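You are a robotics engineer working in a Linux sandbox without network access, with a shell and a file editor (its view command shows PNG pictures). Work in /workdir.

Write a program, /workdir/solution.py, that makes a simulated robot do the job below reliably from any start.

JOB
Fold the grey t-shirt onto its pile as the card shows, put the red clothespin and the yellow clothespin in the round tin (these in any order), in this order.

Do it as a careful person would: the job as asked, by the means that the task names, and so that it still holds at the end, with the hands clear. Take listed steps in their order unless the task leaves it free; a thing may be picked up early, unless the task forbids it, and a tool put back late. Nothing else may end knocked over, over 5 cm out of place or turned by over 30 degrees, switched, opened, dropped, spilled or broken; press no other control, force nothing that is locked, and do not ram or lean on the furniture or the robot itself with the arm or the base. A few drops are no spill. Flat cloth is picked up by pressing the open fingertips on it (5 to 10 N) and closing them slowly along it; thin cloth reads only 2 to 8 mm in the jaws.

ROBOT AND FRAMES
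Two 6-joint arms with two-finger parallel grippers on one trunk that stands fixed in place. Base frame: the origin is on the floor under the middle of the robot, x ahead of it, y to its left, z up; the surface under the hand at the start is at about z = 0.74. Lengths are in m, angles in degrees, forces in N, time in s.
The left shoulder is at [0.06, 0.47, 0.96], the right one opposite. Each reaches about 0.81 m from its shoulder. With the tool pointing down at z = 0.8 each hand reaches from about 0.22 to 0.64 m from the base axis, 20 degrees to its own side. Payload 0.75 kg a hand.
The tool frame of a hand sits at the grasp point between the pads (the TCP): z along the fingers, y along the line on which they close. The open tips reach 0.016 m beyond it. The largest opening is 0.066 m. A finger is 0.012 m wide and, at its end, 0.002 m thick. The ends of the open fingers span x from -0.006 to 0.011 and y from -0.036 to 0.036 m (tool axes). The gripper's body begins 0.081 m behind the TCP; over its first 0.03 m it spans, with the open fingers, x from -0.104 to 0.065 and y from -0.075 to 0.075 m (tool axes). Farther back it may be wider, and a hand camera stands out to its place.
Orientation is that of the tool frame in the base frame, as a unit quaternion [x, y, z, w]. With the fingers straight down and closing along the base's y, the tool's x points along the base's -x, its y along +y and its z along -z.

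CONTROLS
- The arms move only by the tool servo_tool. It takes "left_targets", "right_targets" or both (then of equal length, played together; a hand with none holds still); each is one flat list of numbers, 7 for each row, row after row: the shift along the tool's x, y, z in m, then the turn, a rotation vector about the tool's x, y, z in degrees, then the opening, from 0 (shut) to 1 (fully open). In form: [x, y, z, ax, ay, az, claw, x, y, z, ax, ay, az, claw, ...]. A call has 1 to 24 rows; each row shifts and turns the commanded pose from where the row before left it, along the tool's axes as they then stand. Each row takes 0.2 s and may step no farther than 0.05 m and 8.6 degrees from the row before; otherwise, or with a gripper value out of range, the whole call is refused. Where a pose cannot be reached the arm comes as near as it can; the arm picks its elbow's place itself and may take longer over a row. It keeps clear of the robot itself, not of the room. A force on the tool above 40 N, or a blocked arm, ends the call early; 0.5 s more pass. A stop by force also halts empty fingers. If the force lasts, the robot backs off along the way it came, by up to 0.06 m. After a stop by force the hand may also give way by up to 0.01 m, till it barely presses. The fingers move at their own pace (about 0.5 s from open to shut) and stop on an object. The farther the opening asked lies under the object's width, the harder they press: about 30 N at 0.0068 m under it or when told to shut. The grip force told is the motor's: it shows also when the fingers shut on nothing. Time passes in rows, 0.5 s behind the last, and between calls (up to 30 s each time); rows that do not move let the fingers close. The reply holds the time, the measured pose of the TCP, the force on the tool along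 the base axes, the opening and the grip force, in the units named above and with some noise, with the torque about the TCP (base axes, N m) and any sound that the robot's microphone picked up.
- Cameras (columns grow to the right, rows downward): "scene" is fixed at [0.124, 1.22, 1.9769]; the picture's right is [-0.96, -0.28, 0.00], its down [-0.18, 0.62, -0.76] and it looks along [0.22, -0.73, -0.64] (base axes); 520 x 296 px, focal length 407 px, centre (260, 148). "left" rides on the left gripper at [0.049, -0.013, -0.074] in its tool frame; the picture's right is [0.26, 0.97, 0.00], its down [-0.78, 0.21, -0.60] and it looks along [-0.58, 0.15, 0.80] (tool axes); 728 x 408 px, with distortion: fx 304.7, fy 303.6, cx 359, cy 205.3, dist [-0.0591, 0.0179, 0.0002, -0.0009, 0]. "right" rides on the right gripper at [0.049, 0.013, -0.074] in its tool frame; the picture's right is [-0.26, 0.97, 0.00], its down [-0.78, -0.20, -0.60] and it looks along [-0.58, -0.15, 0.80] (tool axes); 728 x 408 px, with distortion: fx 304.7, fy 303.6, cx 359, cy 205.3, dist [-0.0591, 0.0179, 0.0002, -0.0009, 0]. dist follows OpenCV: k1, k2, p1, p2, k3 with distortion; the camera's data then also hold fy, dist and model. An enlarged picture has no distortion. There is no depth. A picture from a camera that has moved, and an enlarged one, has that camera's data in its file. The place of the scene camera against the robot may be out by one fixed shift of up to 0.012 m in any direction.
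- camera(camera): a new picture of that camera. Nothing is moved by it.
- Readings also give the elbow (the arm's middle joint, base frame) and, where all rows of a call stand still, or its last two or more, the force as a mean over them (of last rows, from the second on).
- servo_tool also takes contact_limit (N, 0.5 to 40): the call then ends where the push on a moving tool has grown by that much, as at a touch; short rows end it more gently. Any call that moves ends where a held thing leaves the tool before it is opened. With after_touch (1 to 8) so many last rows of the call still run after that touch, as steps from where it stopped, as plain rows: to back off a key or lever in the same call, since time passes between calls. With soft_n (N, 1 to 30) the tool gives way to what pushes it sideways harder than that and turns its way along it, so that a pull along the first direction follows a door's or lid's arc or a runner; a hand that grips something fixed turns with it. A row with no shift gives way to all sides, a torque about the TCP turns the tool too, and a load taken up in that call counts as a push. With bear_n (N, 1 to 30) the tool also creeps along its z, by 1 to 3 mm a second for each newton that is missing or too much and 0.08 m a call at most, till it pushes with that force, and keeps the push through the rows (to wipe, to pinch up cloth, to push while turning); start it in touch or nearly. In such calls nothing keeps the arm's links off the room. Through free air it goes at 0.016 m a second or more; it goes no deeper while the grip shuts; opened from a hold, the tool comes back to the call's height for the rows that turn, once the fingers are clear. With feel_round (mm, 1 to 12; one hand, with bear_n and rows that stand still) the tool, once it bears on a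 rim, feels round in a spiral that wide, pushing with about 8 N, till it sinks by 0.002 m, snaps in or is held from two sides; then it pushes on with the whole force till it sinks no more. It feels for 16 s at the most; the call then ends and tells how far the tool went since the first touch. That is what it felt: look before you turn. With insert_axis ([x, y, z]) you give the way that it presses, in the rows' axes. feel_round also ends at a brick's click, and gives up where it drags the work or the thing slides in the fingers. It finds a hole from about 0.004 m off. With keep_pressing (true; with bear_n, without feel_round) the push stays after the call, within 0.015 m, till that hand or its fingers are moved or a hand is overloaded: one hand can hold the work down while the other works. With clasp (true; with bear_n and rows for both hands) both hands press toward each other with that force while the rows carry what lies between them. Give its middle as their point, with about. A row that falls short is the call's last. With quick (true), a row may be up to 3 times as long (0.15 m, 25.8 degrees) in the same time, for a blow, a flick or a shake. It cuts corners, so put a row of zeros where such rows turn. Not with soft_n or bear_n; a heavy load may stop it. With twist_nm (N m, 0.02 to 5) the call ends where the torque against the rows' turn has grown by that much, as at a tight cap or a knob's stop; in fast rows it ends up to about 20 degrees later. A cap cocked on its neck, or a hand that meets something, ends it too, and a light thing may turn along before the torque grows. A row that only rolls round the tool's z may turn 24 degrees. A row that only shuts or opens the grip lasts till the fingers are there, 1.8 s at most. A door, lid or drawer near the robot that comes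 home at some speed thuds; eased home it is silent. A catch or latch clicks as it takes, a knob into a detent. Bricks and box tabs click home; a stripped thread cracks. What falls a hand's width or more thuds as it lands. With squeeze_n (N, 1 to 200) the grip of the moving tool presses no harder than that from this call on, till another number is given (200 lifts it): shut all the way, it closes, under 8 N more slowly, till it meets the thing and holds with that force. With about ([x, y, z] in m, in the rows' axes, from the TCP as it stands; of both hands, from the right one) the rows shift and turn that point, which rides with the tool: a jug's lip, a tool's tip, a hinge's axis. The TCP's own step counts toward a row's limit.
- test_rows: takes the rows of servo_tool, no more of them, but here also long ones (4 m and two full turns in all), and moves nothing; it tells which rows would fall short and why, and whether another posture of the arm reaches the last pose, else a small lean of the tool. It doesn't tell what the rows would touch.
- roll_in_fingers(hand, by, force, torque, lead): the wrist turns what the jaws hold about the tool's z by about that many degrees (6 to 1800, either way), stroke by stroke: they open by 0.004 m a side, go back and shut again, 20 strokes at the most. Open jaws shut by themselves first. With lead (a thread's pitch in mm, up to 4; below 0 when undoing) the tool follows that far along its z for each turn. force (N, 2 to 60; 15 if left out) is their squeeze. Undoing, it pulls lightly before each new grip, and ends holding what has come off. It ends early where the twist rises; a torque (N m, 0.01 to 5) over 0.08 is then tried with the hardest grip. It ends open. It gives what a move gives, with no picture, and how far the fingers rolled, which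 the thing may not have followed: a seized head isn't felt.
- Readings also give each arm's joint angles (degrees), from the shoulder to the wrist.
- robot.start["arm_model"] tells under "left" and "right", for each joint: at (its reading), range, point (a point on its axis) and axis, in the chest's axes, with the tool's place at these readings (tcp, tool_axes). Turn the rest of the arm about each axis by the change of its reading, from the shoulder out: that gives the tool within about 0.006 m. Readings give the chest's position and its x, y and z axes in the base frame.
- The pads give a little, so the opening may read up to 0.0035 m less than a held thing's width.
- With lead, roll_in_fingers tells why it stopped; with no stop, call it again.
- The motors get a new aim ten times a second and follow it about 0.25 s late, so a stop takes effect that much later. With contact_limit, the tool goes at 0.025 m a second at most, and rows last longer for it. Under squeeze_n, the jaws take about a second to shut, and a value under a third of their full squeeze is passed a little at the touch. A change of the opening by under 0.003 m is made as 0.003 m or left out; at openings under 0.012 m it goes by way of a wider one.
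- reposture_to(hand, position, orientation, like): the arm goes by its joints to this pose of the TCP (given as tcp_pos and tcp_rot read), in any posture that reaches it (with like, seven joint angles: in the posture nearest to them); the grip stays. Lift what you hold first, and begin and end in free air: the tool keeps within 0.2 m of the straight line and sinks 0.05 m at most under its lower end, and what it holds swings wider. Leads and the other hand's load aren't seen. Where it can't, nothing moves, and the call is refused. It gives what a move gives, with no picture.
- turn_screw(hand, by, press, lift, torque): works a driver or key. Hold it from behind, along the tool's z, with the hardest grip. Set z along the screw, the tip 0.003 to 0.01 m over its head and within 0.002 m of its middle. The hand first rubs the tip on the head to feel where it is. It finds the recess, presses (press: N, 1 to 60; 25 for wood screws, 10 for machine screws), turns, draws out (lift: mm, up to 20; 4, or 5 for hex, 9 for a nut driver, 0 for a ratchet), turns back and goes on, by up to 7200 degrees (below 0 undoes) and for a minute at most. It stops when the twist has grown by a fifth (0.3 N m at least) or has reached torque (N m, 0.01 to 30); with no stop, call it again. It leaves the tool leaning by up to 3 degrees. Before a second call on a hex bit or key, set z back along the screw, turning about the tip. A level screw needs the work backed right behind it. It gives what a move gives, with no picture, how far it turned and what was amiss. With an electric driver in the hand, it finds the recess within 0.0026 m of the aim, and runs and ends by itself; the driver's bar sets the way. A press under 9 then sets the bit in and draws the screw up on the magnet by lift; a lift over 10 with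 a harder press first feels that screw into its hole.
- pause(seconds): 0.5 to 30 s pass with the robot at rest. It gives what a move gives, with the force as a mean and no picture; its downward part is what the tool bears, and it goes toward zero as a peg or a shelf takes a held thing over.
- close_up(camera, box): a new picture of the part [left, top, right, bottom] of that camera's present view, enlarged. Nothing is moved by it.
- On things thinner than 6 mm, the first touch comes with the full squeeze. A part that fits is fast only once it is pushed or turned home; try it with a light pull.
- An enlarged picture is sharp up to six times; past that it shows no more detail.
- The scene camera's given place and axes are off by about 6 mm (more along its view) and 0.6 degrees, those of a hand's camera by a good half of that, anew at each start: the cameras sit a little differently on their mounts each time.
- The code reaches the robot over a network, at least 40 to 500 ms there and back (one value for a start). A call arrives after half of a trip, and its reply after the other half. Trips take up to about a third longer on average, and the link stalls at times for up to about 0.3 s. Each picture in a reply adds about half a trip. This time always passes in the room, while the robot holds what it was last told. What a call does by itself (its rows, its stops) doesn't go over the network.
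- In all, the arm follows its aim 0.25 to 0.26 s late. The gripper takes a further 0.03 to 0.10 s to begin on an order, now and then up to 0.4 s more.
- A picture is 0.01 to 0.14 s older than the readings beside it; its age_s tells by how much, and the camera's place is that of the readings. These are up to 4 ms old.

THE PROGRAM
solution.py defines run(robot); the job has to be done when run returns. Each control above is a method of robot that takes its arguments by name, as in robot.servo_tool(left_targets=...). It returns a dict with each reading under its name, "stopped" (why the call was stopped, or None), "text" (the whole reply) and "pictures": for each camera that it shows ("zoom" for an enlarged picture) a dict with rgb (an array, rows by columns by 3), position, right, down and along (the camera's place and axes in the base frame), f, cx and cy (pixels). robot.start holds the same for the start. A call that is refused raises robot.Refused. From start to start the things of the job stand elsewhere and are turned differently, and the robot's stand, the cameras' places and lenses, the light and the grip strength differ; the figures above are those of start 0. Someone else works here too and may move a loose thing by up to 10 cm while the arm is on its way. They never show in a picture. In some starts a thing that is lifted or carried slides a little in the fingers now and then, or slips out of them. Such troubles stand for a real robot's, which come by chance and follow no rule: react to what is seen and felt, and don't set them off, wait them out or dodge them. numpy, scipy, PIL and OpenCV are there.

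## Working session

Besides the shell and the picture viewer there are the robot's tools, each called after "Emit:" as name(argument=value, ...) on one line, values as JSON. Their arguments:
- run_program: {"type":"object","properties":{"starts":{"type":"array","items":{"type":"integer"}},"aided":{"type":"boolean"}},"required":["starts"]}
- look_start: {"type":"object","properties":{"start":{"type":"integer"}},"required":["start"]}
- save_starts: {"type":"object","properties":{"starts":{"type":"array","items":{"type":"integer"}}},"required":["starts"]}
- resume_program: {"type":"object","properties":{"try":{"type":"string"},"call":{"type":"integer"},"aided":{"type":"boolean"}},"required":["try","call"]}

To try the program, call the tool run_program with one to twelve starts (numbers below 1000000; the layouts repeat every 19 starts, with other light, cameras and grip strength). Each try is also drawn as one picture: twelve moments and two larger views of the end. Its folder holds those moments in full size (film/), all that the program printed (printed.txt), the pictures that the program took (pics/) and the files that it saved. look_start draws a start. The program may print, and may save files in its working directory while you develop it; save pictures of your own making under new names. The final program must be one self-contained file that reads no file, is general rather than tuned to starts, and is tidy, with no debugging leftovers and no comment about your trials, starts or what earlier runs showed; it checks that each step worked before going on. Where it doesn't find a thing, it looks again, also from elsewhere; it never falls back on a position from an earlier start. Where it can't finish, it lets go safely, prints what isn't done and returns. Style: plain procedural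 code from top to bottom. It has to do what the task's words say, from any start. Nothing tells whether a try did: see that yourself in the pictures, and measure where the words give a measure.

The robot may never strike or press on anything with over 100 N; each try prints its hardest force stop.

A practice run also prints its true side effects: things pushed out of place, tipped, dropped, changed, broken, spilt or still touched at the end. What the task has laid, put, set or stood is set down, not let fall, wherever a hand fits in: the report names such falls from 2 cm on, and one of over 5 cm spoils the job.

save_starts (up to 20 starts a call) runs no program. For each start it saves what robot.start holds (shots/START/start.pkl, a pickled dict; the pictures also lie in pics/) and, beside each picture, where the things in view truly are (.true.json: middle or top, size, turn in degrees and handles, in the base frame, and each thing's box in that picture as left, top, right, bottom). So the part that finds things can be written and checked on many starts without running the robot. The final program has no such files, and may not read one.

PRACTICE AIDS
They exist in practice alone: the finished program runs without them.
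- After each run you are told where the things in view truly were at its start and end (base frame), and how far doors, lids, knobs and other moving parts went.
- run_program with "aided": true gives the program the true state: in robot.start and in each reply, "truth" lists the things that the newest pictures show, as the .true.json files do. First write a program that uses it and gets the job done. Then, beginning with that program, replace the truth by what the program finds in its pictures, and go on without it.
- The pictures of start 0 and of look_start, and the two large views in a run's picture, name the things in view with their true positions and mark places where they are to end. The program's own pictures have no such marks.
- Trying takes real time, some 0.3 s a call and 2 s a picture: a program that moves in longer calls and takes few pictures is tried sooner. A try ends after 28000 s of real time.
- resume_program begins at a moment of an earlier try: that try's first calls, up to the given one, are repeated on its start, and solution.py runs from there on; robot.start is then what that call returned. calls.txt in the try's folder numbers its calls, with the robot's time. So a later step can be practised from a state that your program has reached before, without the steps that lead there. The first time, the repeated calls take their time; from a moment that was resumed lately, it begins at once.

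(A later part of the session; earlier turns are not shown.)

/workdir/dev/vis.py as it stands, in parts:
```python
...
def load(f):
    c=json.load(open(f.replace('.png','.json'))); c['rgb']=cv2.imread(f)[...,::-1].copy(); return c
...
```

```bash
cd /workdir; ls; ls dev runs; cat dev/base.py
```

```text
dev
pics
runs
shots
solution.py
start0
v
dev:
__pycache__
base.py
cal1.py
cal2.py
fake.py
fr.py
mont.py
obs.pkl
vis.py

runs:
002_start3
003_start0
003_start15
003_start18
004_start0
004_start1
004_start11
004_start12
004_start13
004_start15
004_start16
004_start18
004_start4
004_start6
004_start8
004_start9
import numpy as np, cv2, time, os, pickle, json
from scipy.spatial.transform import Rotation as Rot
np.set_printoptions(precision=4, suppress=True, linewidth=160)
HANDS=("left","right")
SH={"left":np.array([0.06,0.47,0.96]),"right":np.array([0.06,-0.47,0.96])}
S={}
def A(*a): return np.array(a,float)
def unit(v): v=np.asarray(v,float); return v/np.linalg.norm(v)
def init(robot, cmd=None):
    S['robot']=robot; S['r']=robot.start; S['t0']=time.time(); S['n']=0; S['log']=[]
    S['cmd']={h:list(meas(h))+[min(1,robot.start[h+'_opening']/0.0655)] for h in HANDS}
    if cmd: S['cmd']=cmd
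def meas(h,r=None):
    r=r or S['r']
    return np.array(r[h+'_tcp_pos']), Rot.from_quat(r[h+'_tcp_rot']).as_matrix()
def call(name,**k):
    t=time.time()
    r=getattr(S['robot'],name)(**k)
    if 'left_tcp_pos' in r: S['r']=r
    S['n']+=1
    S['log'].append((name,k,{a:b for a,b in r.items() if a!='pictures'},{h:[np.copy(x) for x in S['cmd'][h]] for h in HANDS}))
    S['dt']=time.time()-t
    return r
def save():
    pickle.dump(S['log'],open('log.pkl','wb'))
def tool(yaw,tilt=0,az=0):
    """closing line at azimuth yaw (deg), fingers leaning by tilt toward azimuth az"""
    R=Rot.from_euler('z',yaw-90,degrees=True).as_matrix()@np.diag([-1.,1,-1])
    a=np.radians(az)
    return Rot.from_rotvec(np.radians(tilt)*A(np.sin(a),-np.cos(a),0)).as_matrix()@R
def azim(h,p):
    return np.degrees(np.arctan2(p[1]-SH[h][1],p[0]-SH[h][0]))
def need_tilt(h,p,reach=0.585):
    d=np.hypot(*(p[:2]-SH[h][:2])); dz=p[2]-0.96
    for t in range(0,140,1):
        if np.hypot(d-0.2*np.sin(np.radians(t)),dz+0.2*np.cos(np.radians(t)))<reach: return t
    return None
def rows_of(h,poses):
    p,R,g=S['cmd'][h]; out=[]
    for p2,R2,g2 in poses:
        out+=[*(R.T@(p2-p)),*Rot.from_matrix(R.T@R2).as_rotvec(degrees=True),g2]; p,R=p2,R2
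    return [float(x) for x in out]
def interp(way,step=0.04,turn=8.0):
    """way: list of dicts hand->(p,R,g) (None keeps) -> dict hand->list of poses"""
    hands=[h for h in HANDS if any(h in w for w in way)]
    cur={h:S['cmd'][h] for h in hands}; out={h:[] for h in hands}
    for w in way:
        nxt={h:[cur[h][i] if (h not in w or w[h][i] is None) else w[h][i] for i in range(3)] for h in hands}
        n=w.get('n',1)
        for h in hands:
            n=max(n,int(np.ceil(np.linalg.norm(nxt[h][0]-cur[h][0])/w.get('step',step)-1e-9)),int(np.ceil(np.degrees(Rot.from_matrix(cur[h][1].T@nxt[h][1]).magnitude())/turn)))
        for h in hands:
            rv=Rot.from_matrix(cur[h][1].T@nxt[h][1]).as_rotvec()
            for i in range(1,n+1):
                f=i/n
                out[h].append((cur[h][0]+f*(nxt[h][0]-cur[h][0]),cur[h][1]@Rot.from_rotvec(f*rv).as_matrix(),cur[h][2]+f*(nxt[h][2]-cur[h][2])))
        cur=nxt
    return out
def move(*way,step=0.04,turn=8.0,verbose=True,**opt):
    ps=interp(way,step,turn); n=len(next(iter(ps.values())))
    k=int(np.ceil(n/24)); size=int(np.ceil(n/k))
    for i in range(0,n,size):
        args={h+'_targets':rows_of(h,ps[h][i:i+size]) for h in ps}
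        for h in ps: S['cmd'][h]=list(ps[h][i:i+size][-1])
        r=call('servo_tool',**args,**opt)
        if verbose:
            for h in ps:
                p,R=meas(h); c=S['cmd'][h]
                print(f"#{S['n']} t={r['t']} real={S['dt']:.1f} {h} p={p} err={(p-c[0])*1000} rot={Rot.from_matrix(R@c[1].T).as_rotvec(degrees=True).round(1)} F={r[h+'_force']} op={r[h+'_opening']} gf={r[h+'_grasp_force']} stop={r['stopped']}",flush=True)
        if r['stopped']:
            print(r['text'].split('left_tcp')[0], r['text'].split('chest axes')[-1][50:])
            for h in ps: S['cmd'][h][:2]=meas(h)
            break
    return r
def pic(cam,box=None):
    r=call('camera',camera=cam) if box is None else call('close_up',camera=cam,box=[int(b) for b in box])
    print(f"#{S['n']} pic {cam} real={S['dt']:.1f}",flush=True)
    S['truth']=r.get('truth')
    return r['pictures'][cam if box is None else 'zoom']
def thing(name,truth=None):
    for t in truth or S['truth']:
        if t['name']==name: return t

TABLE=0.74
L1=np.hypot(0.3,0.06); OFF=np.arctan2(0.06,0.3)
def rz(a): return Rot.from_euler('z',a).as_matrix()
def ry(a): return Rot.from_euler('y',a).as_matrix()
def rx(a): return Rot.from_euler('x',a).as_matrix()
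TOOL0=np.array([[0,0,1.],[0,1,0],[-1,0,0]])
def fk(h,q):
    """q: waist azimuth, shoulder, elbow, forearm roll, wrist pitch, wrist roll (rad, own convention)"""
    R=rz(q[0]); p=SH[h]+R@ry(q[1])@A(0.06,0,0.3)
    R=R@ry(q[1]+q[2]-np.pi/2); p=p+R@A(0.3,0,0)
    R=R@rx(q[3])@ry(q[4]); p=p+R@A(0.2,0,0)
    return p,R@rx(q[5])@TOOL0
def ik(h,p,R):
    w=p-0.2*R[:,2]-SH[h]; d=np.linalg.norm(w)
    if d>L1+0.3-1e-4 or d<0.02: return None
    q0=np.arctan2(w[1],w[0])
    q1=np.arctan2(np.hypot(w[0],w[1]),w[2])-np.arccos((L1*L1+d*d-0.09)/(2*L1*d))-OFF
    q2=np.pi-np.arccos((L1*L1+0.09-d*d)/(2*L1*0.3))+OFF
    M=(rz(q0)@ry(q1+q2-np.pi/2)).T@R@TOOL0.T
    q4=np.arccos(np.clip(M[0,0],-1,1)); q3=np.arctan2(M[1,0],-M[2,0]); q5=np.arctan2(M[0,1],M[0,2])
    return A(q0,q1,q2,q3,q4,q5)
def joints(h,r=None):
    q=np.radians(np.delete((r or S['r'])[h+'_joint angles'],2))
    return q*(A(-1,1,1,-1,1,-1) if h=='left' else A(1,1,1,1,1,1))
def ok(h,p,R,margin=2):
    q=ik(h,p,R)
    if q is None: return False
    q=np.degrees(q)
    return q[1]<70-margin and 11.3+8+3*margin<q[2]<170 and 10<q[4]<126-margin and abs(q[5])<170 and abs(q[3])<100
def wrap(a): return (a+180)%360-180
def down(h,p,yaw,flip=True,maxtilt=46):
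    """tool pose with level closing line at yaw, leaning as little as the reach allows"""
    az=azim(h,p)
    if flip: yaw=(yaw-az)%180+az
    lean=yaw-90 if np.cos(np.radians(yaw-90-az))>0 else yaw+90
    for t in range(0,maxtilt,2):
        R=tool(yaw,t,lean)
        if ok(h,p-A(0,0,0.02),R) and ok(h,p+A(0,0,0.03),R): return R
def best_down(h,xy,yaw,z=TABLE+0.016,flip=True):
    best=None
    for d in range(-90,91,5):
        R=down(h,A(xy[0],xy[1],z),yaw+d,flip)
        if R is not None:
            c=abs(d)+0.7*np.degrees(np.arccos(min(1,-R[2,2])))
            if best is None or c<best[0]: best=(c,R,d)
    print('best_down',h,xy,yaw,best and (best[0],best[2]))
    return best[1] if best else tool(azim(h,xy)+90,45,azim(h,xy))
def yaw_of(R): 
    z=R[:,2]; ax=np.cross(z,[0,0,-1]); s=np.linalg.norm(ax)
    Rv=R if s<1e-6 else Rot.from_rotvec(ax/s*np.arctan2(s,-z[2])).as_matrix()@R
    return np.degrees(np.arctan2(Rv[1,1],Rv[0,1]))
def aloft(h,p,yaw,mintilt=0):
    az=azim(h,p)
    for t in range(mintilt,120,3):
        R=tool(yaw,t,az)
        if ok(h,p,R,3): return R
    print('unreachable',h,p,yaw); return tool(yaw,60,az)
def tip2tcp(tip,R): return np.asarray(tip,float)-0.016*R[:,2]-0.0025*R[:,0]
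def startno(): return int(os.getcwd().split('start')[-1].split('_')[0])

from vis import project
def scene(pts=None):
    c=S['robot'].start['pictures'].get('scene') or S.get('scene0')
    if c is None: c=S['scene0']=pic('scene')
    if pts is None: pts=[(x,y,0.74) for x in (0.22,0.78) for y in (-0.33,0.3)]+[(0.5,0,0.95)]
    uv=project(c,pts); lo=np.clip(uv.min(0),0,[519,295]); hi=np.clip(uv.max(0),1,[520,296])
    return pic('scene',[lo[0],lo[1],hi[0],hi[1]])
def shirt(show=True):
    t=thing('grey t-shirt')
    if t is None: print('shirt not in view'); return S['shirt']
    P=np.array(t['own_corners']+[t['neck']]); S['shirt']=P
    if show: print('SHIRT hemA',P[0],'hemB',P[1],'slvB',P[2],'slvA',P[3],'neck',P[4],'open',t['lies_open'],'top',t['top_z'],flush=True)
    return P
def grasp(hs,opening=0.75,over=0.018,nclose=5,hover=0.07):
    """hs: hand->(xy,R)"""
    w=lambda dz,g:{h:(tip2tcp(A(xy[0],xy[1],TABLE+dz),R),R,g) for h,(xy,R) in hs.items()}
    return move(w(hover,opening),dict(w(0.015,opening),step=0.03),dict(w(-over,opening),n=2),dict(w(-over,opening),n=1),dict(w(-over,0),n=nclose),dict(w(-over,0),n=2))
LEFT_EDGE={0:.56,1:.42,2:.42,3:.37,4:.23,5:.28,6:.45,7:.33,8:.38,9:.48,10:.28,11:.42,12:.52,13:.42,14:.38,15:.52,16:.45,17:.36,18:.5}
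def clear_aided(truth):
    yl=LEFT_EDGE[startno()%19]; h='left'
    for name,dest in (('red clothespin',A(0.31,yl-0.04)),('yellow clothespin',A(0.41,yl-0.04))):
        t=thing(name,truth); c=A(*t['centre'][:2],TABLE+0.018)
        R=down(h,c,t['yaw']+90)
        if R is None: print('cannot reach',name); continue
        R2=tool(90)
        up=A(0,0,0.08)
        move({h:(c+A(0,0,0.15),R,0.6)},{h:(c+A(0,0,.03),R,0.6)},{h:(c-A(0,0,0.006),R,0.6),'step':0.012},{h:(None,None,None),'n':2},{h:(None,None,0),'n':3},{h:(None,None,0),'n':2})
        d=A(*dest,TABLE+0.018)
        move({h:(c+up,R,0)},{h:(d+up,R2,0)},{h:(d-A(0,0,0.004),R2,0),'step':0.02},{h:(None,None,None),'n':2},{h:(None,None,0.5),'n':3},{h:(d+up,R2,0.5)})
    t=thing('round tin',truth); c=A(*t['centre'][:2],TABLE+0.03); d=A(0.66,yl-0.07,TABLE+0.03)
    R=down(h,c,azim(h,c)+90); R2=down(h,d,azim(h,d)+90)
    d=d+0.02*unit(d-c)
    move({h:(c+A(0,0,0.1),R,0.5)},{h:(c,R,0.5),'step':0.02},{h:(c,R,1)},{h:(d,R2,1),'step':0.02},{h:(d-0.02*unit(d-c),R2,0.5)},{h:(d+A(0,0,0.1),R2,0.5)})
```

```bash
cd /workdir; cat solution.py; cat dev/vis.py dev/mont.py dev/fake.py; cat dev/cal2.py
```

```text
import sys; sys.path.insert(0,'/workdir/dev')
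from base import *
def calib(robot):
    rng=np.random.default_rng(startno()); data=[]
    tr=robot.start['truth']
    move({h:(SH[h]+A(0.25,0,0.1),tool(90),1) for h in HANDS})
    for h in HANDS:
        n=0
        while n<22:
            tg=np.array(thing(rng.choice(['red clothespin','yellow clothespin']),tr)['centre'])
            p=A(rng.uniform(0.28,0.62),rng.uniform(-0.15,0.3)*(1 if h=='left' else -1),rng.choice([rng.uniform(0.85,0.92),rng.uniform(0.9,1.25)]))
            R=tool(azim(h,p)+90+rng.uniform(-80,80),rng.uniform(0,50),azim(h,p)+rng.uniform(-80,80))
            if not ok(h,p,R,4) or (p[1]<-0.1 and (p[2]<0.95 or p[0]>0.52)): continue
            cam=p+R@A(0.049,0,-0.074); d=R.T@(tg-cam); a=unit(A(-0.58,0,0.8)); dn=unit(A(-0.8,0,-0.58))
            if d@a<0.05 or not(-0.6<d@dn/(d@a)<-0.05) or abs(d[1]/(d@a))>0.8: continue
            hi=S['cmd'][h][0].copy(); hi[2]=max(hi[2],0.95); p2=p.copy(); p2[2]=max(p[2],0.95)
            move({h:(hi,None,1)},{h:(p2,R,1)},{h:(p,R,1)})
            call('pause',seconds=0.5)
            c=pic(h); data.append((h,c,{a:b for a,b in S['r'].items() if a!='pictures'},S['truth'])); n+=1
        move({h:(S['cmd'][h][0]*[1,1,0]+A(0,0,1.0),None,1)},{h:(SH[h]+A(0.25,0,0.1),tool(90),1)})
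    pickle.dump(data,open('calib.pkl','wb'))
def unfold(robot):
    tr=robot.start['truth']; S['truth']=tr; k=startno()
    move({'right':(SH['right']+A(0.3,0.1,0.1),tool(90),1)})
    clear_aided(tr)
    home={'left':(A(0.33,0.35,0.98),tool(90),1),'right':(A(0.33,-0.35,0.98),tool(90),1)}
    move({'left':home['left']})
    scene(); t=thing('grey t-shirt'); P=shirt()
    u=unit((P[3]-t['centre'])*[1,1,0]); g=P[3]-0.018*u
    H,O,m=('right','left',1) if g[1]<0.03 else ('left','right',-1)
    M=lambda x,y,z:A(x,m*y,z)
    R=best_down(H,g,np.degrees(np.arctan2(u[1],u[0]))+90)
    move({H:(A(g[0],g[1],0.9),R,0.6)})
    grasp({H:(g,R)},0.6)
    y=yaw_of(R)
    p1=M(0.42,0.03,1.34); p2=M(0.42,-0.34,1.08)
    move({H:(A(g[0]-0.04,g[1]-0.03*m,0.95),None,0)},{H:(p1,aloft(H,p1,y),0)},{H:(None,None,0),'n':3},step=0.048)
    pic('scene'); shirt()
    move({H:(p2,aloft(H,p2,y),0),O:(M(0.36,0.14,0.98),tool(90-40*m),0.7)})
    pic(O); scene(); P=shirt()
    i=min((0,1,2),key=lambda i:-m*P[i][1]); print('tail is',i)
    d=unit((P[i]-M(0.42,-0.2,0))*[1,1,0]); g=P[i]-0.02*d
    R=best_down(O,g,np.degrees(np.arctan2(d[1],d[0]))+90)
    grasp({O:(g,R)},0.6)
    yl=yaw_of(R)
    pl=M(0.56,0.27,1.16); pr=M(0.56,-0.27,1.16)
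    move({O:(A(g[0],g[1],0.85),None,0)},{O:(pl,aloft(O,pl,yl),0),H:(pr,aloft(H,pr,y),0)},{O:(None,None,0),'n':2})
    pic('scene'); shirt()
    for hw in (0.29,0.305):
        pl[1]=m*hw; pr[1]=-m*hw
        move({O:(pl.copy(),None,0),H:(pr.copy(),None,0),'n':2})
        pic('scene'); P=shirt(); print('dist',np.linalg.norm(P[i]-P[3]))
    pl=M(0.32,0.29,0.775); pr=M(0.32,-0.29,0.775)
    move({O:(pl,tool(yl),0),H:(pr,tool(y),0)},step=0.035)
    move({'left':(None,None,0.6),'right':(None,None,0.6),'n':3},{'left':(A(0.32,0.3,0.9),None,1),'right':(A(0.32,-0.3,0.9),None,1)},{'left':(A(0.48,0.2,1.15),tool(50,20,-40),1),'right':(A(0.48,-0.2,1.15),tool(130,20,40),1)})
    scene(); shirt(); pic('left'); pic('right')
def run(robot):
    init(robot)
    try:
        (calib if startno() in (1,4,8,13) else unfold)(robot)
    finally:
        print('total',time.time()-S['t0']); save()
import numpy as np, cv2, json, pickle
def project(c,P):
    d=np.asarray(P,float)-np.array(c['position'])
    z=d@np.array(c['along']); zz=np.where(z>1e-3,z,1e-3)
    x=d@np.array(c['right'])/zz; y=d@np.array(c['down'])/zz
    ok=z>1e-3
    if 'dist' in c:
        k1,k2,p1,p2,k3=c['dist']; r2=x*x+y*y; ok=ok&(r2<3.0); r2=np.minimum(r2,3.0); s=1+k1*r2+k2*r2*r2+k3*r2**3
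        x,y=x*s+2*p1*x*y+p2*(r2+2*x*x),y*s+p1*(r2+2*y*y)+2*p2*x*y
    return np.stack([np.where(ok,c['cx']+c['f']*x,-1e4),np.where(ok,c['cy']+c.get('fy',c['f'])*y,-1e4)],-1)
def top(c,x0=0.1,x1=1.05,y0=-1.0,y1=0.75,res=0.003,z=0.74):
    X,Y=np.meshgrid(np.arange(x1,x0,-res),np.arange(y1,y0,-res),indexing='ij')
    uv=project(c,np.stack([X,Y,X*0+z],-1)).astype(np.float32)-0.5
    return cv2.remap(c['rgb'],uv[...,0],uv[...,1],cv2.INTER_LINEAR)
def load(f):
    c=json.load(open(f.replace('.png','.json'))); c['rgb']=cv2.imread(f)[...,::-1].copy(); return c
def grid(im,x1,y1,res,step=0.1):
    im=im.copy()
    for x in np.arange(np.floor(x1/step)*step,x1-res*im.shape[0],-step):
        r=int((x1-x)/res); im[r,::4]=(0,255,255); cv2.putText(im,f'{x:.2f}',(0,r),0,0.35,(0,255,255))
    for y in np.arange(np.floor(y1/step)*step,y1-res*im.shape[1],-step):
        c=int((y1-y)/res); im[::4,c]=(0,255,255); cv2.putText(im,f'{y:.1f}',(c,10),0,0.33,(0,255,255))
    return im
import sys,cv2,numpy as np,glob,os
def mont(fs,out,cols=3,w=640):
    ims=[]
    for f in fs:
        im=cv2.imread(f) if isinstance(f,str) else f
        if im is None: continue
        im=cv2.resize(im,(w,int(round(w*im.shape[0]/im.shape[1]))),interpolation=cv2.INTER_AREA if im.shape[1]>w else cv2.INTER_CUBIC)
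        if isinstance(f,str): cv2.putText(im,f.replace('runs/','').replace('pics/','').replace('.png','').replace('/workdir/',''),(3,13),0,0.45,(0,255,0),1,cv2.LINE_AA)
        ims.append(im)
    H=max(i.shape[0] for i in ims)
    ims=[np.pad(i,((0,H-i.shape[0]),(0,0),(0,0))) for i in ims]
    while len(ims)%cols: ims.append(ims[0]*0)
    cv2.imwrite(out,np.vstack([np.hstack(ims[i:i+cols]) for i in range(0,len(ims),cols)]))
if __name__=='__main__':
    mont(sys.argv[3:],'/workdir/v/a.png',int(sys.argv[1]),int(sys.argv[2]))
"""dry run of solution.py with a kinematic stand-in robot (catches crashes and refused rows)"""
import sys,os,pickle,json,numpy as np
sys.path.insert(0,'/workdir'); sys.path.insert(0,'/workdir/dev')
from scipy.spatial.transform import Rotation as Rot
import base
class Fake:
    class Refused(Exception): pass
    def __init__(s,k):
        s.start=pickle.load(open(f'/workdir/shots/{k%19}/start.pkl','rb')); s.start['truth']=json.load(open(f'/workdir/shots/{k%19}/pics/000_scene.true.json'))['things']
        s.pose={h:[np.array(s.start[h+'_tcp_pos']),Rot.from_quat(s.start[h+'_tcp_rot']).as_matrix()] for h in ('left','right')}; s.t=0; s.op={'left':.066,'right':.066}
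    def rep(s):
        r=dict(s.start); r['t']=round(s.t,1); r['pictures']=dict(r['pictures'],zoom=r['pictures']['scene'])
        for h,(p,R) in s.pose.items(): r[h+'_tcp_pos']=list(p); r[h+'_tcp_rot']=list(Rot.from_matrix(R).as_quat()); r[h+'_opening']=max(0.003,s.op[h])
        return r
    def servo_tool(s,**k):
        for h in s.pose:
            if h+'_targets' in k:
                rows=np.array(k[h+'_targets']).reshape(-1,7); assert 1<=len(rows)<=24; m=3 if k.get('quick') else 1; bad=0
                for r in rows:
                    assert np.linalg.norm(r[:3])<=0.05*m and (np.linalg.norm(r[3:6])<=8.6*m or np.linalg.norm(r[3:5])<1e-6) and 0<=r[6]<=1,r
                    p,R=s.pose[h]; s.pose[h]=[p+R@r[:3],R@Rot.from_rotvec(r[3:6],degrees=True).as_matrix()]; s.op[h]=r[6]*0.066
                    if not base.ok(h,*s.pose[h],0): bad+=1; last=s.pose[h]
                if bad: q=base.ik(h,*last); print('!!! unreachable rows',h,bad,last[0],None if q is None else np.degrees(q).round())
        s.t+=0.2*len(rows)+0.8; return s.rep()
    def __getattr__(s,n): return lambda **k: s.rep()
k=int(sys.argv[1]); d=f'/tmp/fake_start{k}'; os.makedirs(d,exist_ok=True); os.chdir(d)
import solution; solution.run(Fake(k))
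import sys; sys.path.insert(0,'/workdir/dev')
from base import *
from scipy.optimize import least_squares
obs=pickle.load(open('/workdir/dev/obs.pkl','rb'))
def frames(h,q):
    ax=[];pt=[]
    R=rz(q[0]); ax.append(A(0,0,1)); pt.append(SH[h]); ax.append(R[:,1]); pt.append(SH[h])
    p=SH[h]+R@ry(q[1])@A(0.06,0,0.3); ax.append(R[:,1]); pt.append(p); e=p
    R=R@ry(q[1]+q[2]-np.pi/2); p=p+R@A(0.3,0,0); ax.append(R[:,0]); pt.append(p)
    R=R@rx(q[3]); ax.append(R[:,1]); pt.append(p); R=R@ry(q[4]); ax.append(R[:,0]); pt.append(p)
    ms=[(0.8,(SH[h]+e)/2+0.3*(e-SH[h])/2,1),(0.75,(e+p)/2,2),(0.8,p+0.09*R[:,0],4)]
    tq=np.zeros(6)
    for m,c,j in ms:
        for i in range(j+1): tq[i]+=np.cross(c-pt[i],A(0,0,-9.81*m))@ax[i]
    return np.array(ax),np.array(pt),tq
def corr(h,c,q,x,mode):
    ax,pt,tq=frames(h,q)
    dq=np.radians(x[:6]+x[12:18]*tq+x[18:24]*np.tanh(tq/0.1))
    pos=np.array(c['position']); M=np.array([c['right'],c['down'],c['along']]).T
    p,R=fk(h,q); p2,R2=fk(h,q+dq)
    D=R2@R.T; pos=p2+D@(pos-p); M=D@M
    M=M@Rot.from_rotvec(x[6:9],degrees=True).as_matrix(); pos=pos+M@x[9:12]/1000
    return dict(c,position=pos,right=M[:,0],down=M[:,1],along=M[:,2]),p2-p
for name,sig in (('off',[2]*6+[.3]*3+[2]*3+[1e-4]*12),('off+flex',[2]*6+[.3]*3+[2]*3+[1]*6+[1e-4]*6),('off+flex+play',[2]*6+[.3]*3+[2]*3+[1]*6+[1]*6)):
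  print(name); sig=np.array(sig)
  for (k,h),ob in obs.items():
    def res(x):
        out=[]
        for c,q,_,pts in ob:
            if pts:
                c2,_=corr(h,c,q,x,0)
                for P,uv,_,_ in pts: out+=list(uv-project(c2,P+A(0,0,0.001)))
        return np.array(out)
    s=least_squares(lambda x:np.r_[res(x*sig),x],np.zeros(24),loss='soft_l1',f_scale=1.5); x=s.x*sig; r=res(x)
    e=np.array([corr(h,c,q,x,0)[1] for c,q,_,_ in ob])*1000
    print(k,h,len(r)//2,'med %.1f rms %.1f'%(np.median(abs(r)),r.std()),x[:6].round(1),x[6:12].round(1),x[12:18].round(2)[1:5],x[18:].round(1)[1:5],'tcp',e.mean(0).round(0),e.std(0).round(0))
```

```bash
cd /workdir; ls runs/004_start15 runs/004_start15/pics runs/004_start15/film; cat runs/004_start15/calls.txt | cut -c1-160; python3 dev/mont.py 3 600 runs/004_start15/pics/*.png
```

```text
runs/004_start15:
calls.txt
film
film.png
log.pkl
pics
printed.txt
solution.py

runs/004_start15/film:
00_0s.png
01_8s.png
02_21s.png
03_26s.png
04_34s.png
05_40s.png
06_49s.png
07_68s.png
08_73s.png
09_75s.png
10_86s.png
11_88s.png

runs/004_start15/pics:
000_left.json
000_left.png
000_right.json
000_right.png
000_scene.json
000_scene.png
015_zoom.json
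015_zoom.png
021_scene.json
021_scene.png
023_left.json
023_left.png
024_zoom.json
024_zoom.png
028_scene.json
028_scene.png
030_scene.json
030_scene.png
032_scene.json
032_scene.png
036_zoom.json
036_zoom.png
037_left.json
037_left.png
038_right.json
038_right.png
1 2.3 s servo_tool
2 7.6 s servo_tool
3 11.3 s servo_tool
4 15.0 s servo_tool
5 20.5 s servo_tool
6 26.2 s servo_tool
7 30.3 s servo_tool
8 34.1 s servo_tool
9 35.5 s servo_tool
10 35.9 s close_up
11 40.2 s servo_tool
12 44.5 s servo_tool
13 49.0 s servo_tool
14 49.3 s camera
15 52.8 s servo_tool
16 53.2 s camera
17 53.7 s close_up
18 68.4 s servo_tool
19 72.7 s servo_tool
20 73.0 s camera
21 74.4 s servo_tool
22 74.8 s camera
23 76.2 s servo_tool
24 76.7 s camera
25 80.4 s servo_tool
26 86.0 s servo_tool
27 86.3 s close_up
28 86.9 s camera
29 87.4 s camera
```

View /workdir/v/a.png

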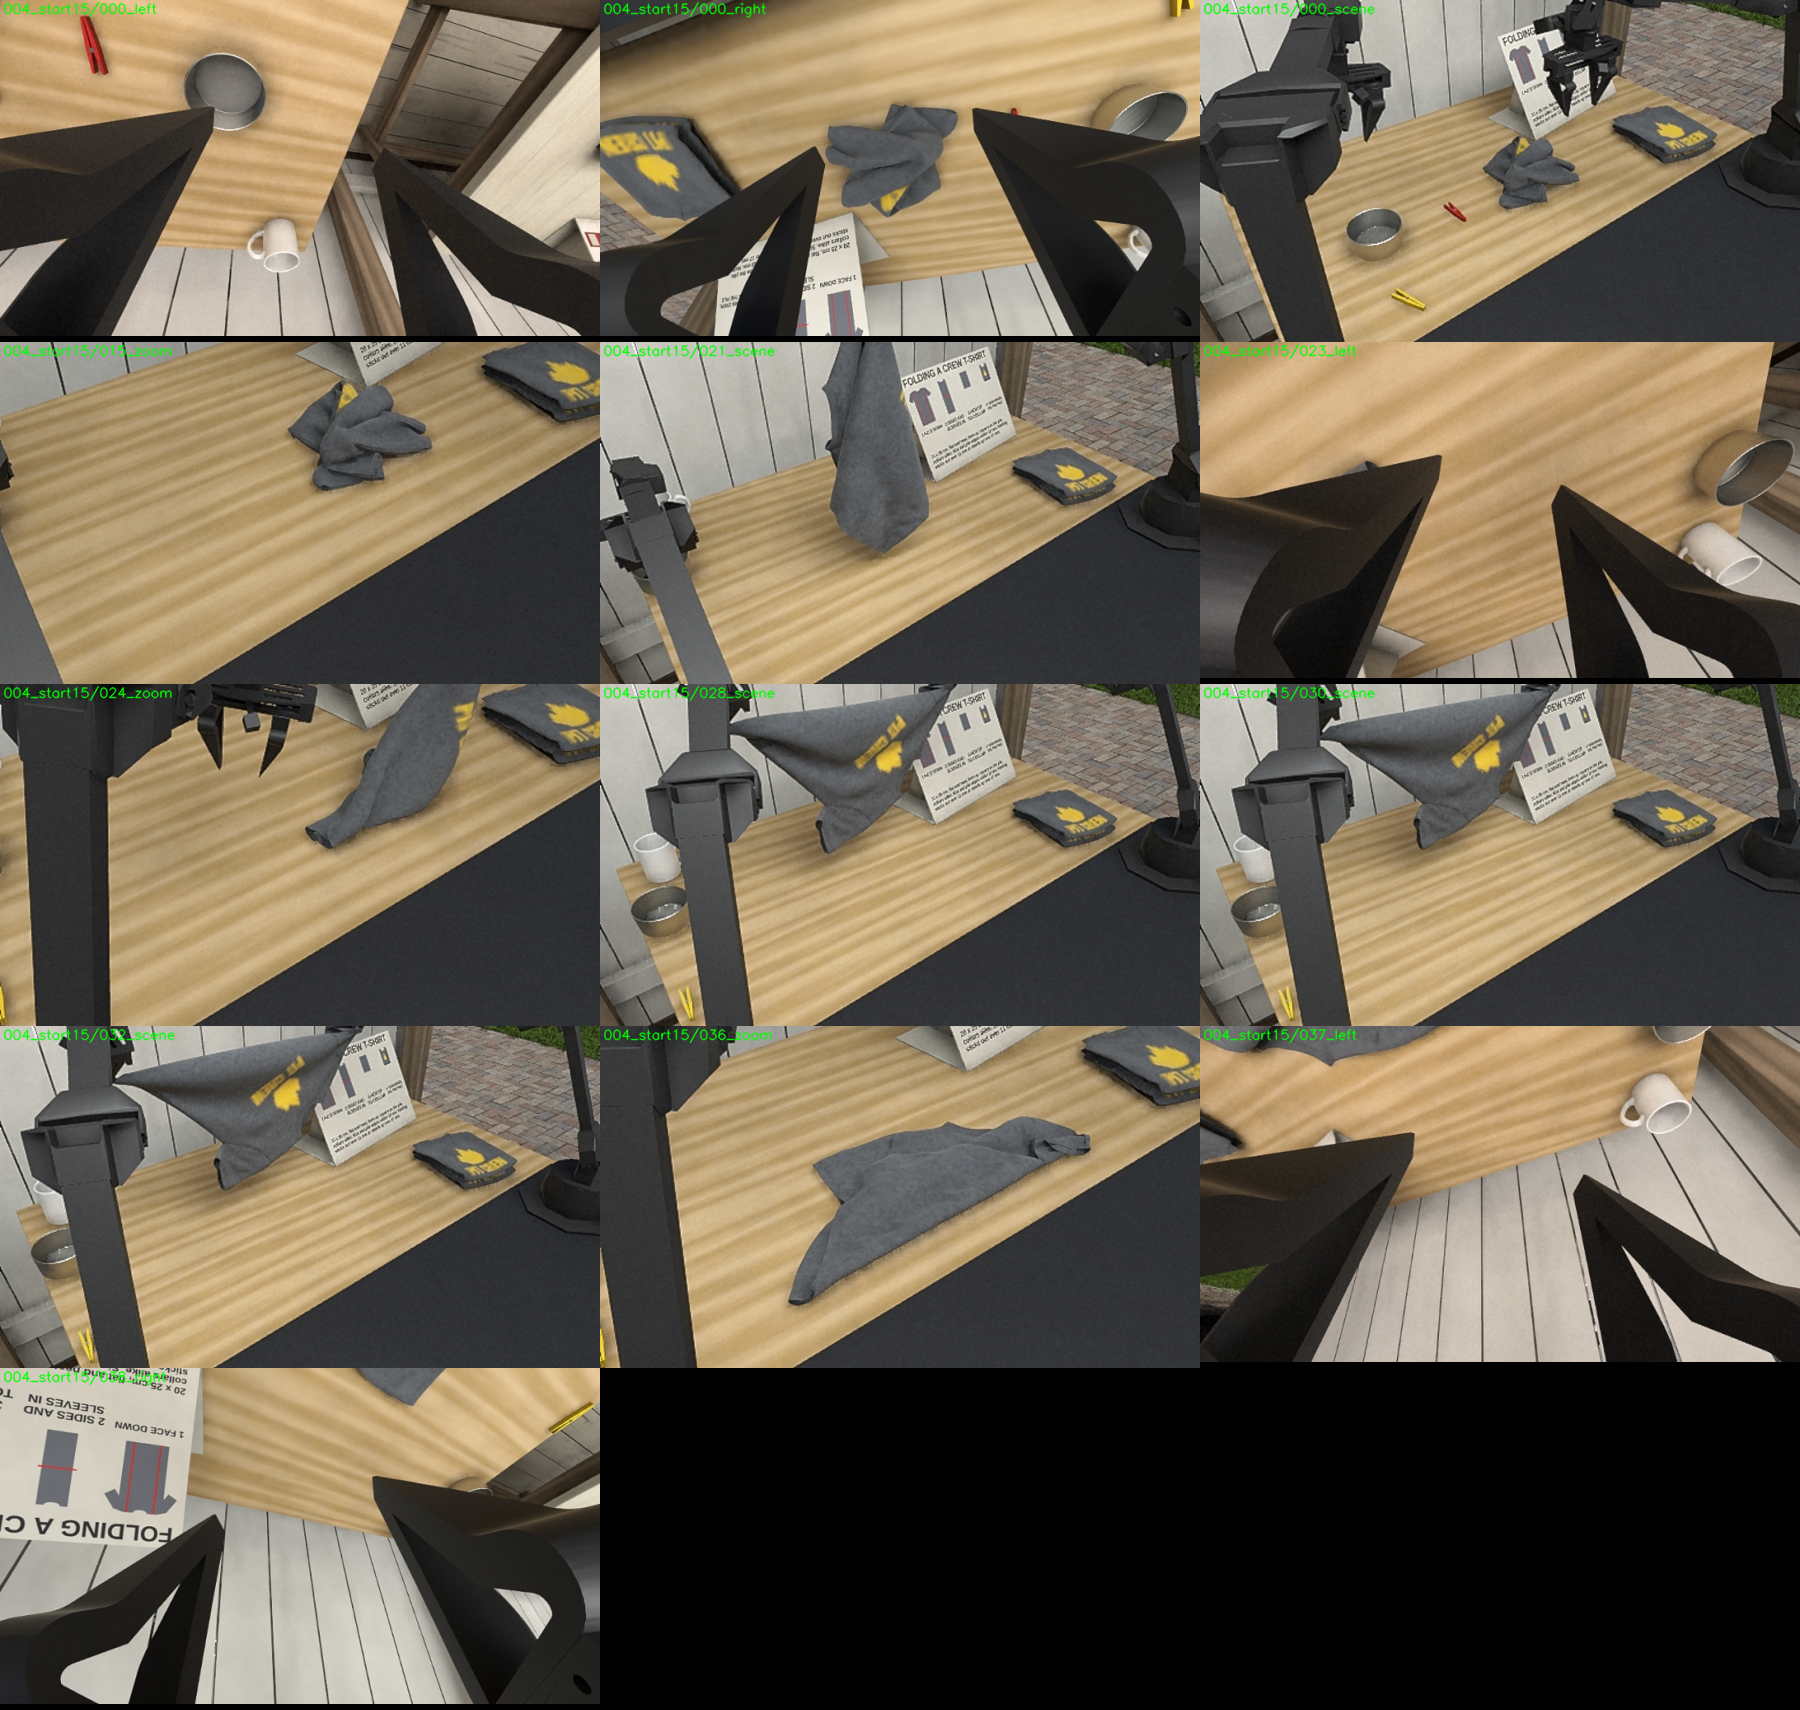

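View /workdir/start0/pics/000_scene.png

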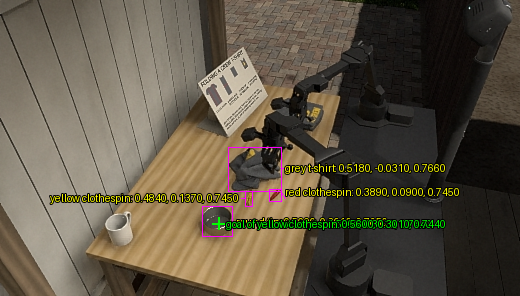

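```bash
cd /workdir; for k in 0 6 9 11 12 15 16 18; do echo == $k; grep -E "SHIRT|tail" runs/004_start$k/printed.txt | tail -1; done; python3 dev/mont.py 4 450 $(for k in 0 6 9 11 12 15 16 18; do ls runs/004_start$k/pics/*zoom.png | tail -1; done); python3 - <<'E'
import json
for k in range(19):
    t=json.load(open(f'/workdir/shots/{k}/pics/000_scene.true.json'))['things']
    if k==0: print([ (x['name'],list(x.keys())) for x in t])
    print(k,' | '.join(f"{x['name'][:9]} {x['centre'][0]:.2f},{x['centre'][1]:.2f}" +(f" yaw {x['yaw']:.0f}" if 'yaw' in x else '') for x in t))
E
```

```text
== 0
SHIRT hemA [ 0.511 -0.004  0.745] hemB [ 0.31  -0.192  0.742] slvB [ 0.368 -0.174  0.744] slvA [0.332 0.303 0.749] neck [0.426 0.079 0.746] open 0.37 top 0.787
== 6
SHIRT hemA [ 0.524 -0.325  0.75 ] hemB [ 0.44  -0.078  0.742] slvB [ 0.492 -0.223  0.741] slvA [ 0.305 -0.283  0.753] neck [ 0.549 -0.268  0.78 ] open 0.31 top 0.814
== 9
SHIRT hemA [0.408 0.048 0.765] hemB [0.368 0.179 0.761] slvB [0.484 0.063 0.741] slvA [ 0.324 -0.281  0.783] neck [ 0.465 -0.19   0.743] open 0.45 top 0.784
== 11
SHIRT hemA [0.37  0.053 0.744] hemB [0.34  0.303 0.745] slvB [0.507 0.11  0.741] slvA [ 0.317 -0.263  0.743] neck [ 0.415 -0.15   0.742] open 0.42 top 0.781
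== 12
SHIRT hemA [ 0.428 -0.22   0.742] hemB [ 0.401 -0.175  0.742] slvB [ 0.434 -0.288  0.741] slvA [ 0.312 -0.337  0.784] neck [ 0.388 -0.319  0.764] open 0.24 top 0.817
== 15
SHIRT hemA [0.46  0.042 0.746] hemB [0.315 0.267 0.746] slvB [0.524 0.097 0.741] slvA [ 0.3   -0.257  0.764] neck [ 0.45  -0.163  0.742] open 0.45 top 0.787
== 16
SHIRT hemA [ 0.387 -0.029  0.774] hemB [0.431 0.013 0.741] slvB [ 0.437 -0.117  0.741] slvA [0.408 0.169 0.741] neck [0.419 0.093 0.763] open 0.23 top 0.825
== 18
SHIRT hemA [0.47  0.035 0.762] hemB [0.321 0.275 0.744] slvB [0.47  0.11  0.741] slvA [ 0.321 -0.293  0.761] neck [ 0.436 -0.147  0.742] open 0.4 top 0.782
[('grey t-shirt', ['name', 'centre', 'corners', 'top_z', 'own_corners', 'lies_open', 'neck', 'box']), ('red clothespin', ['name', 'centre', 'size', 'yaw', 'tilt', 'foot_top_z', 'box']), ('tin', ['name', 'top', 'size', 'yaw']), ('yellow clothespin', ['name', 'centre', 'size', 'yaw', 'tilt', 'foot_top_z', 'box']), ('round tin', ['name', 'centre', 'size', 'yaw', 'tilt', 'foot_top_z', 'box'])]Traceback (most recent call last):
  File "<stdin>", line 5, in <module>
  File "<stdin>", line 5, in <genexpr>
KeyError: 'centre'
```

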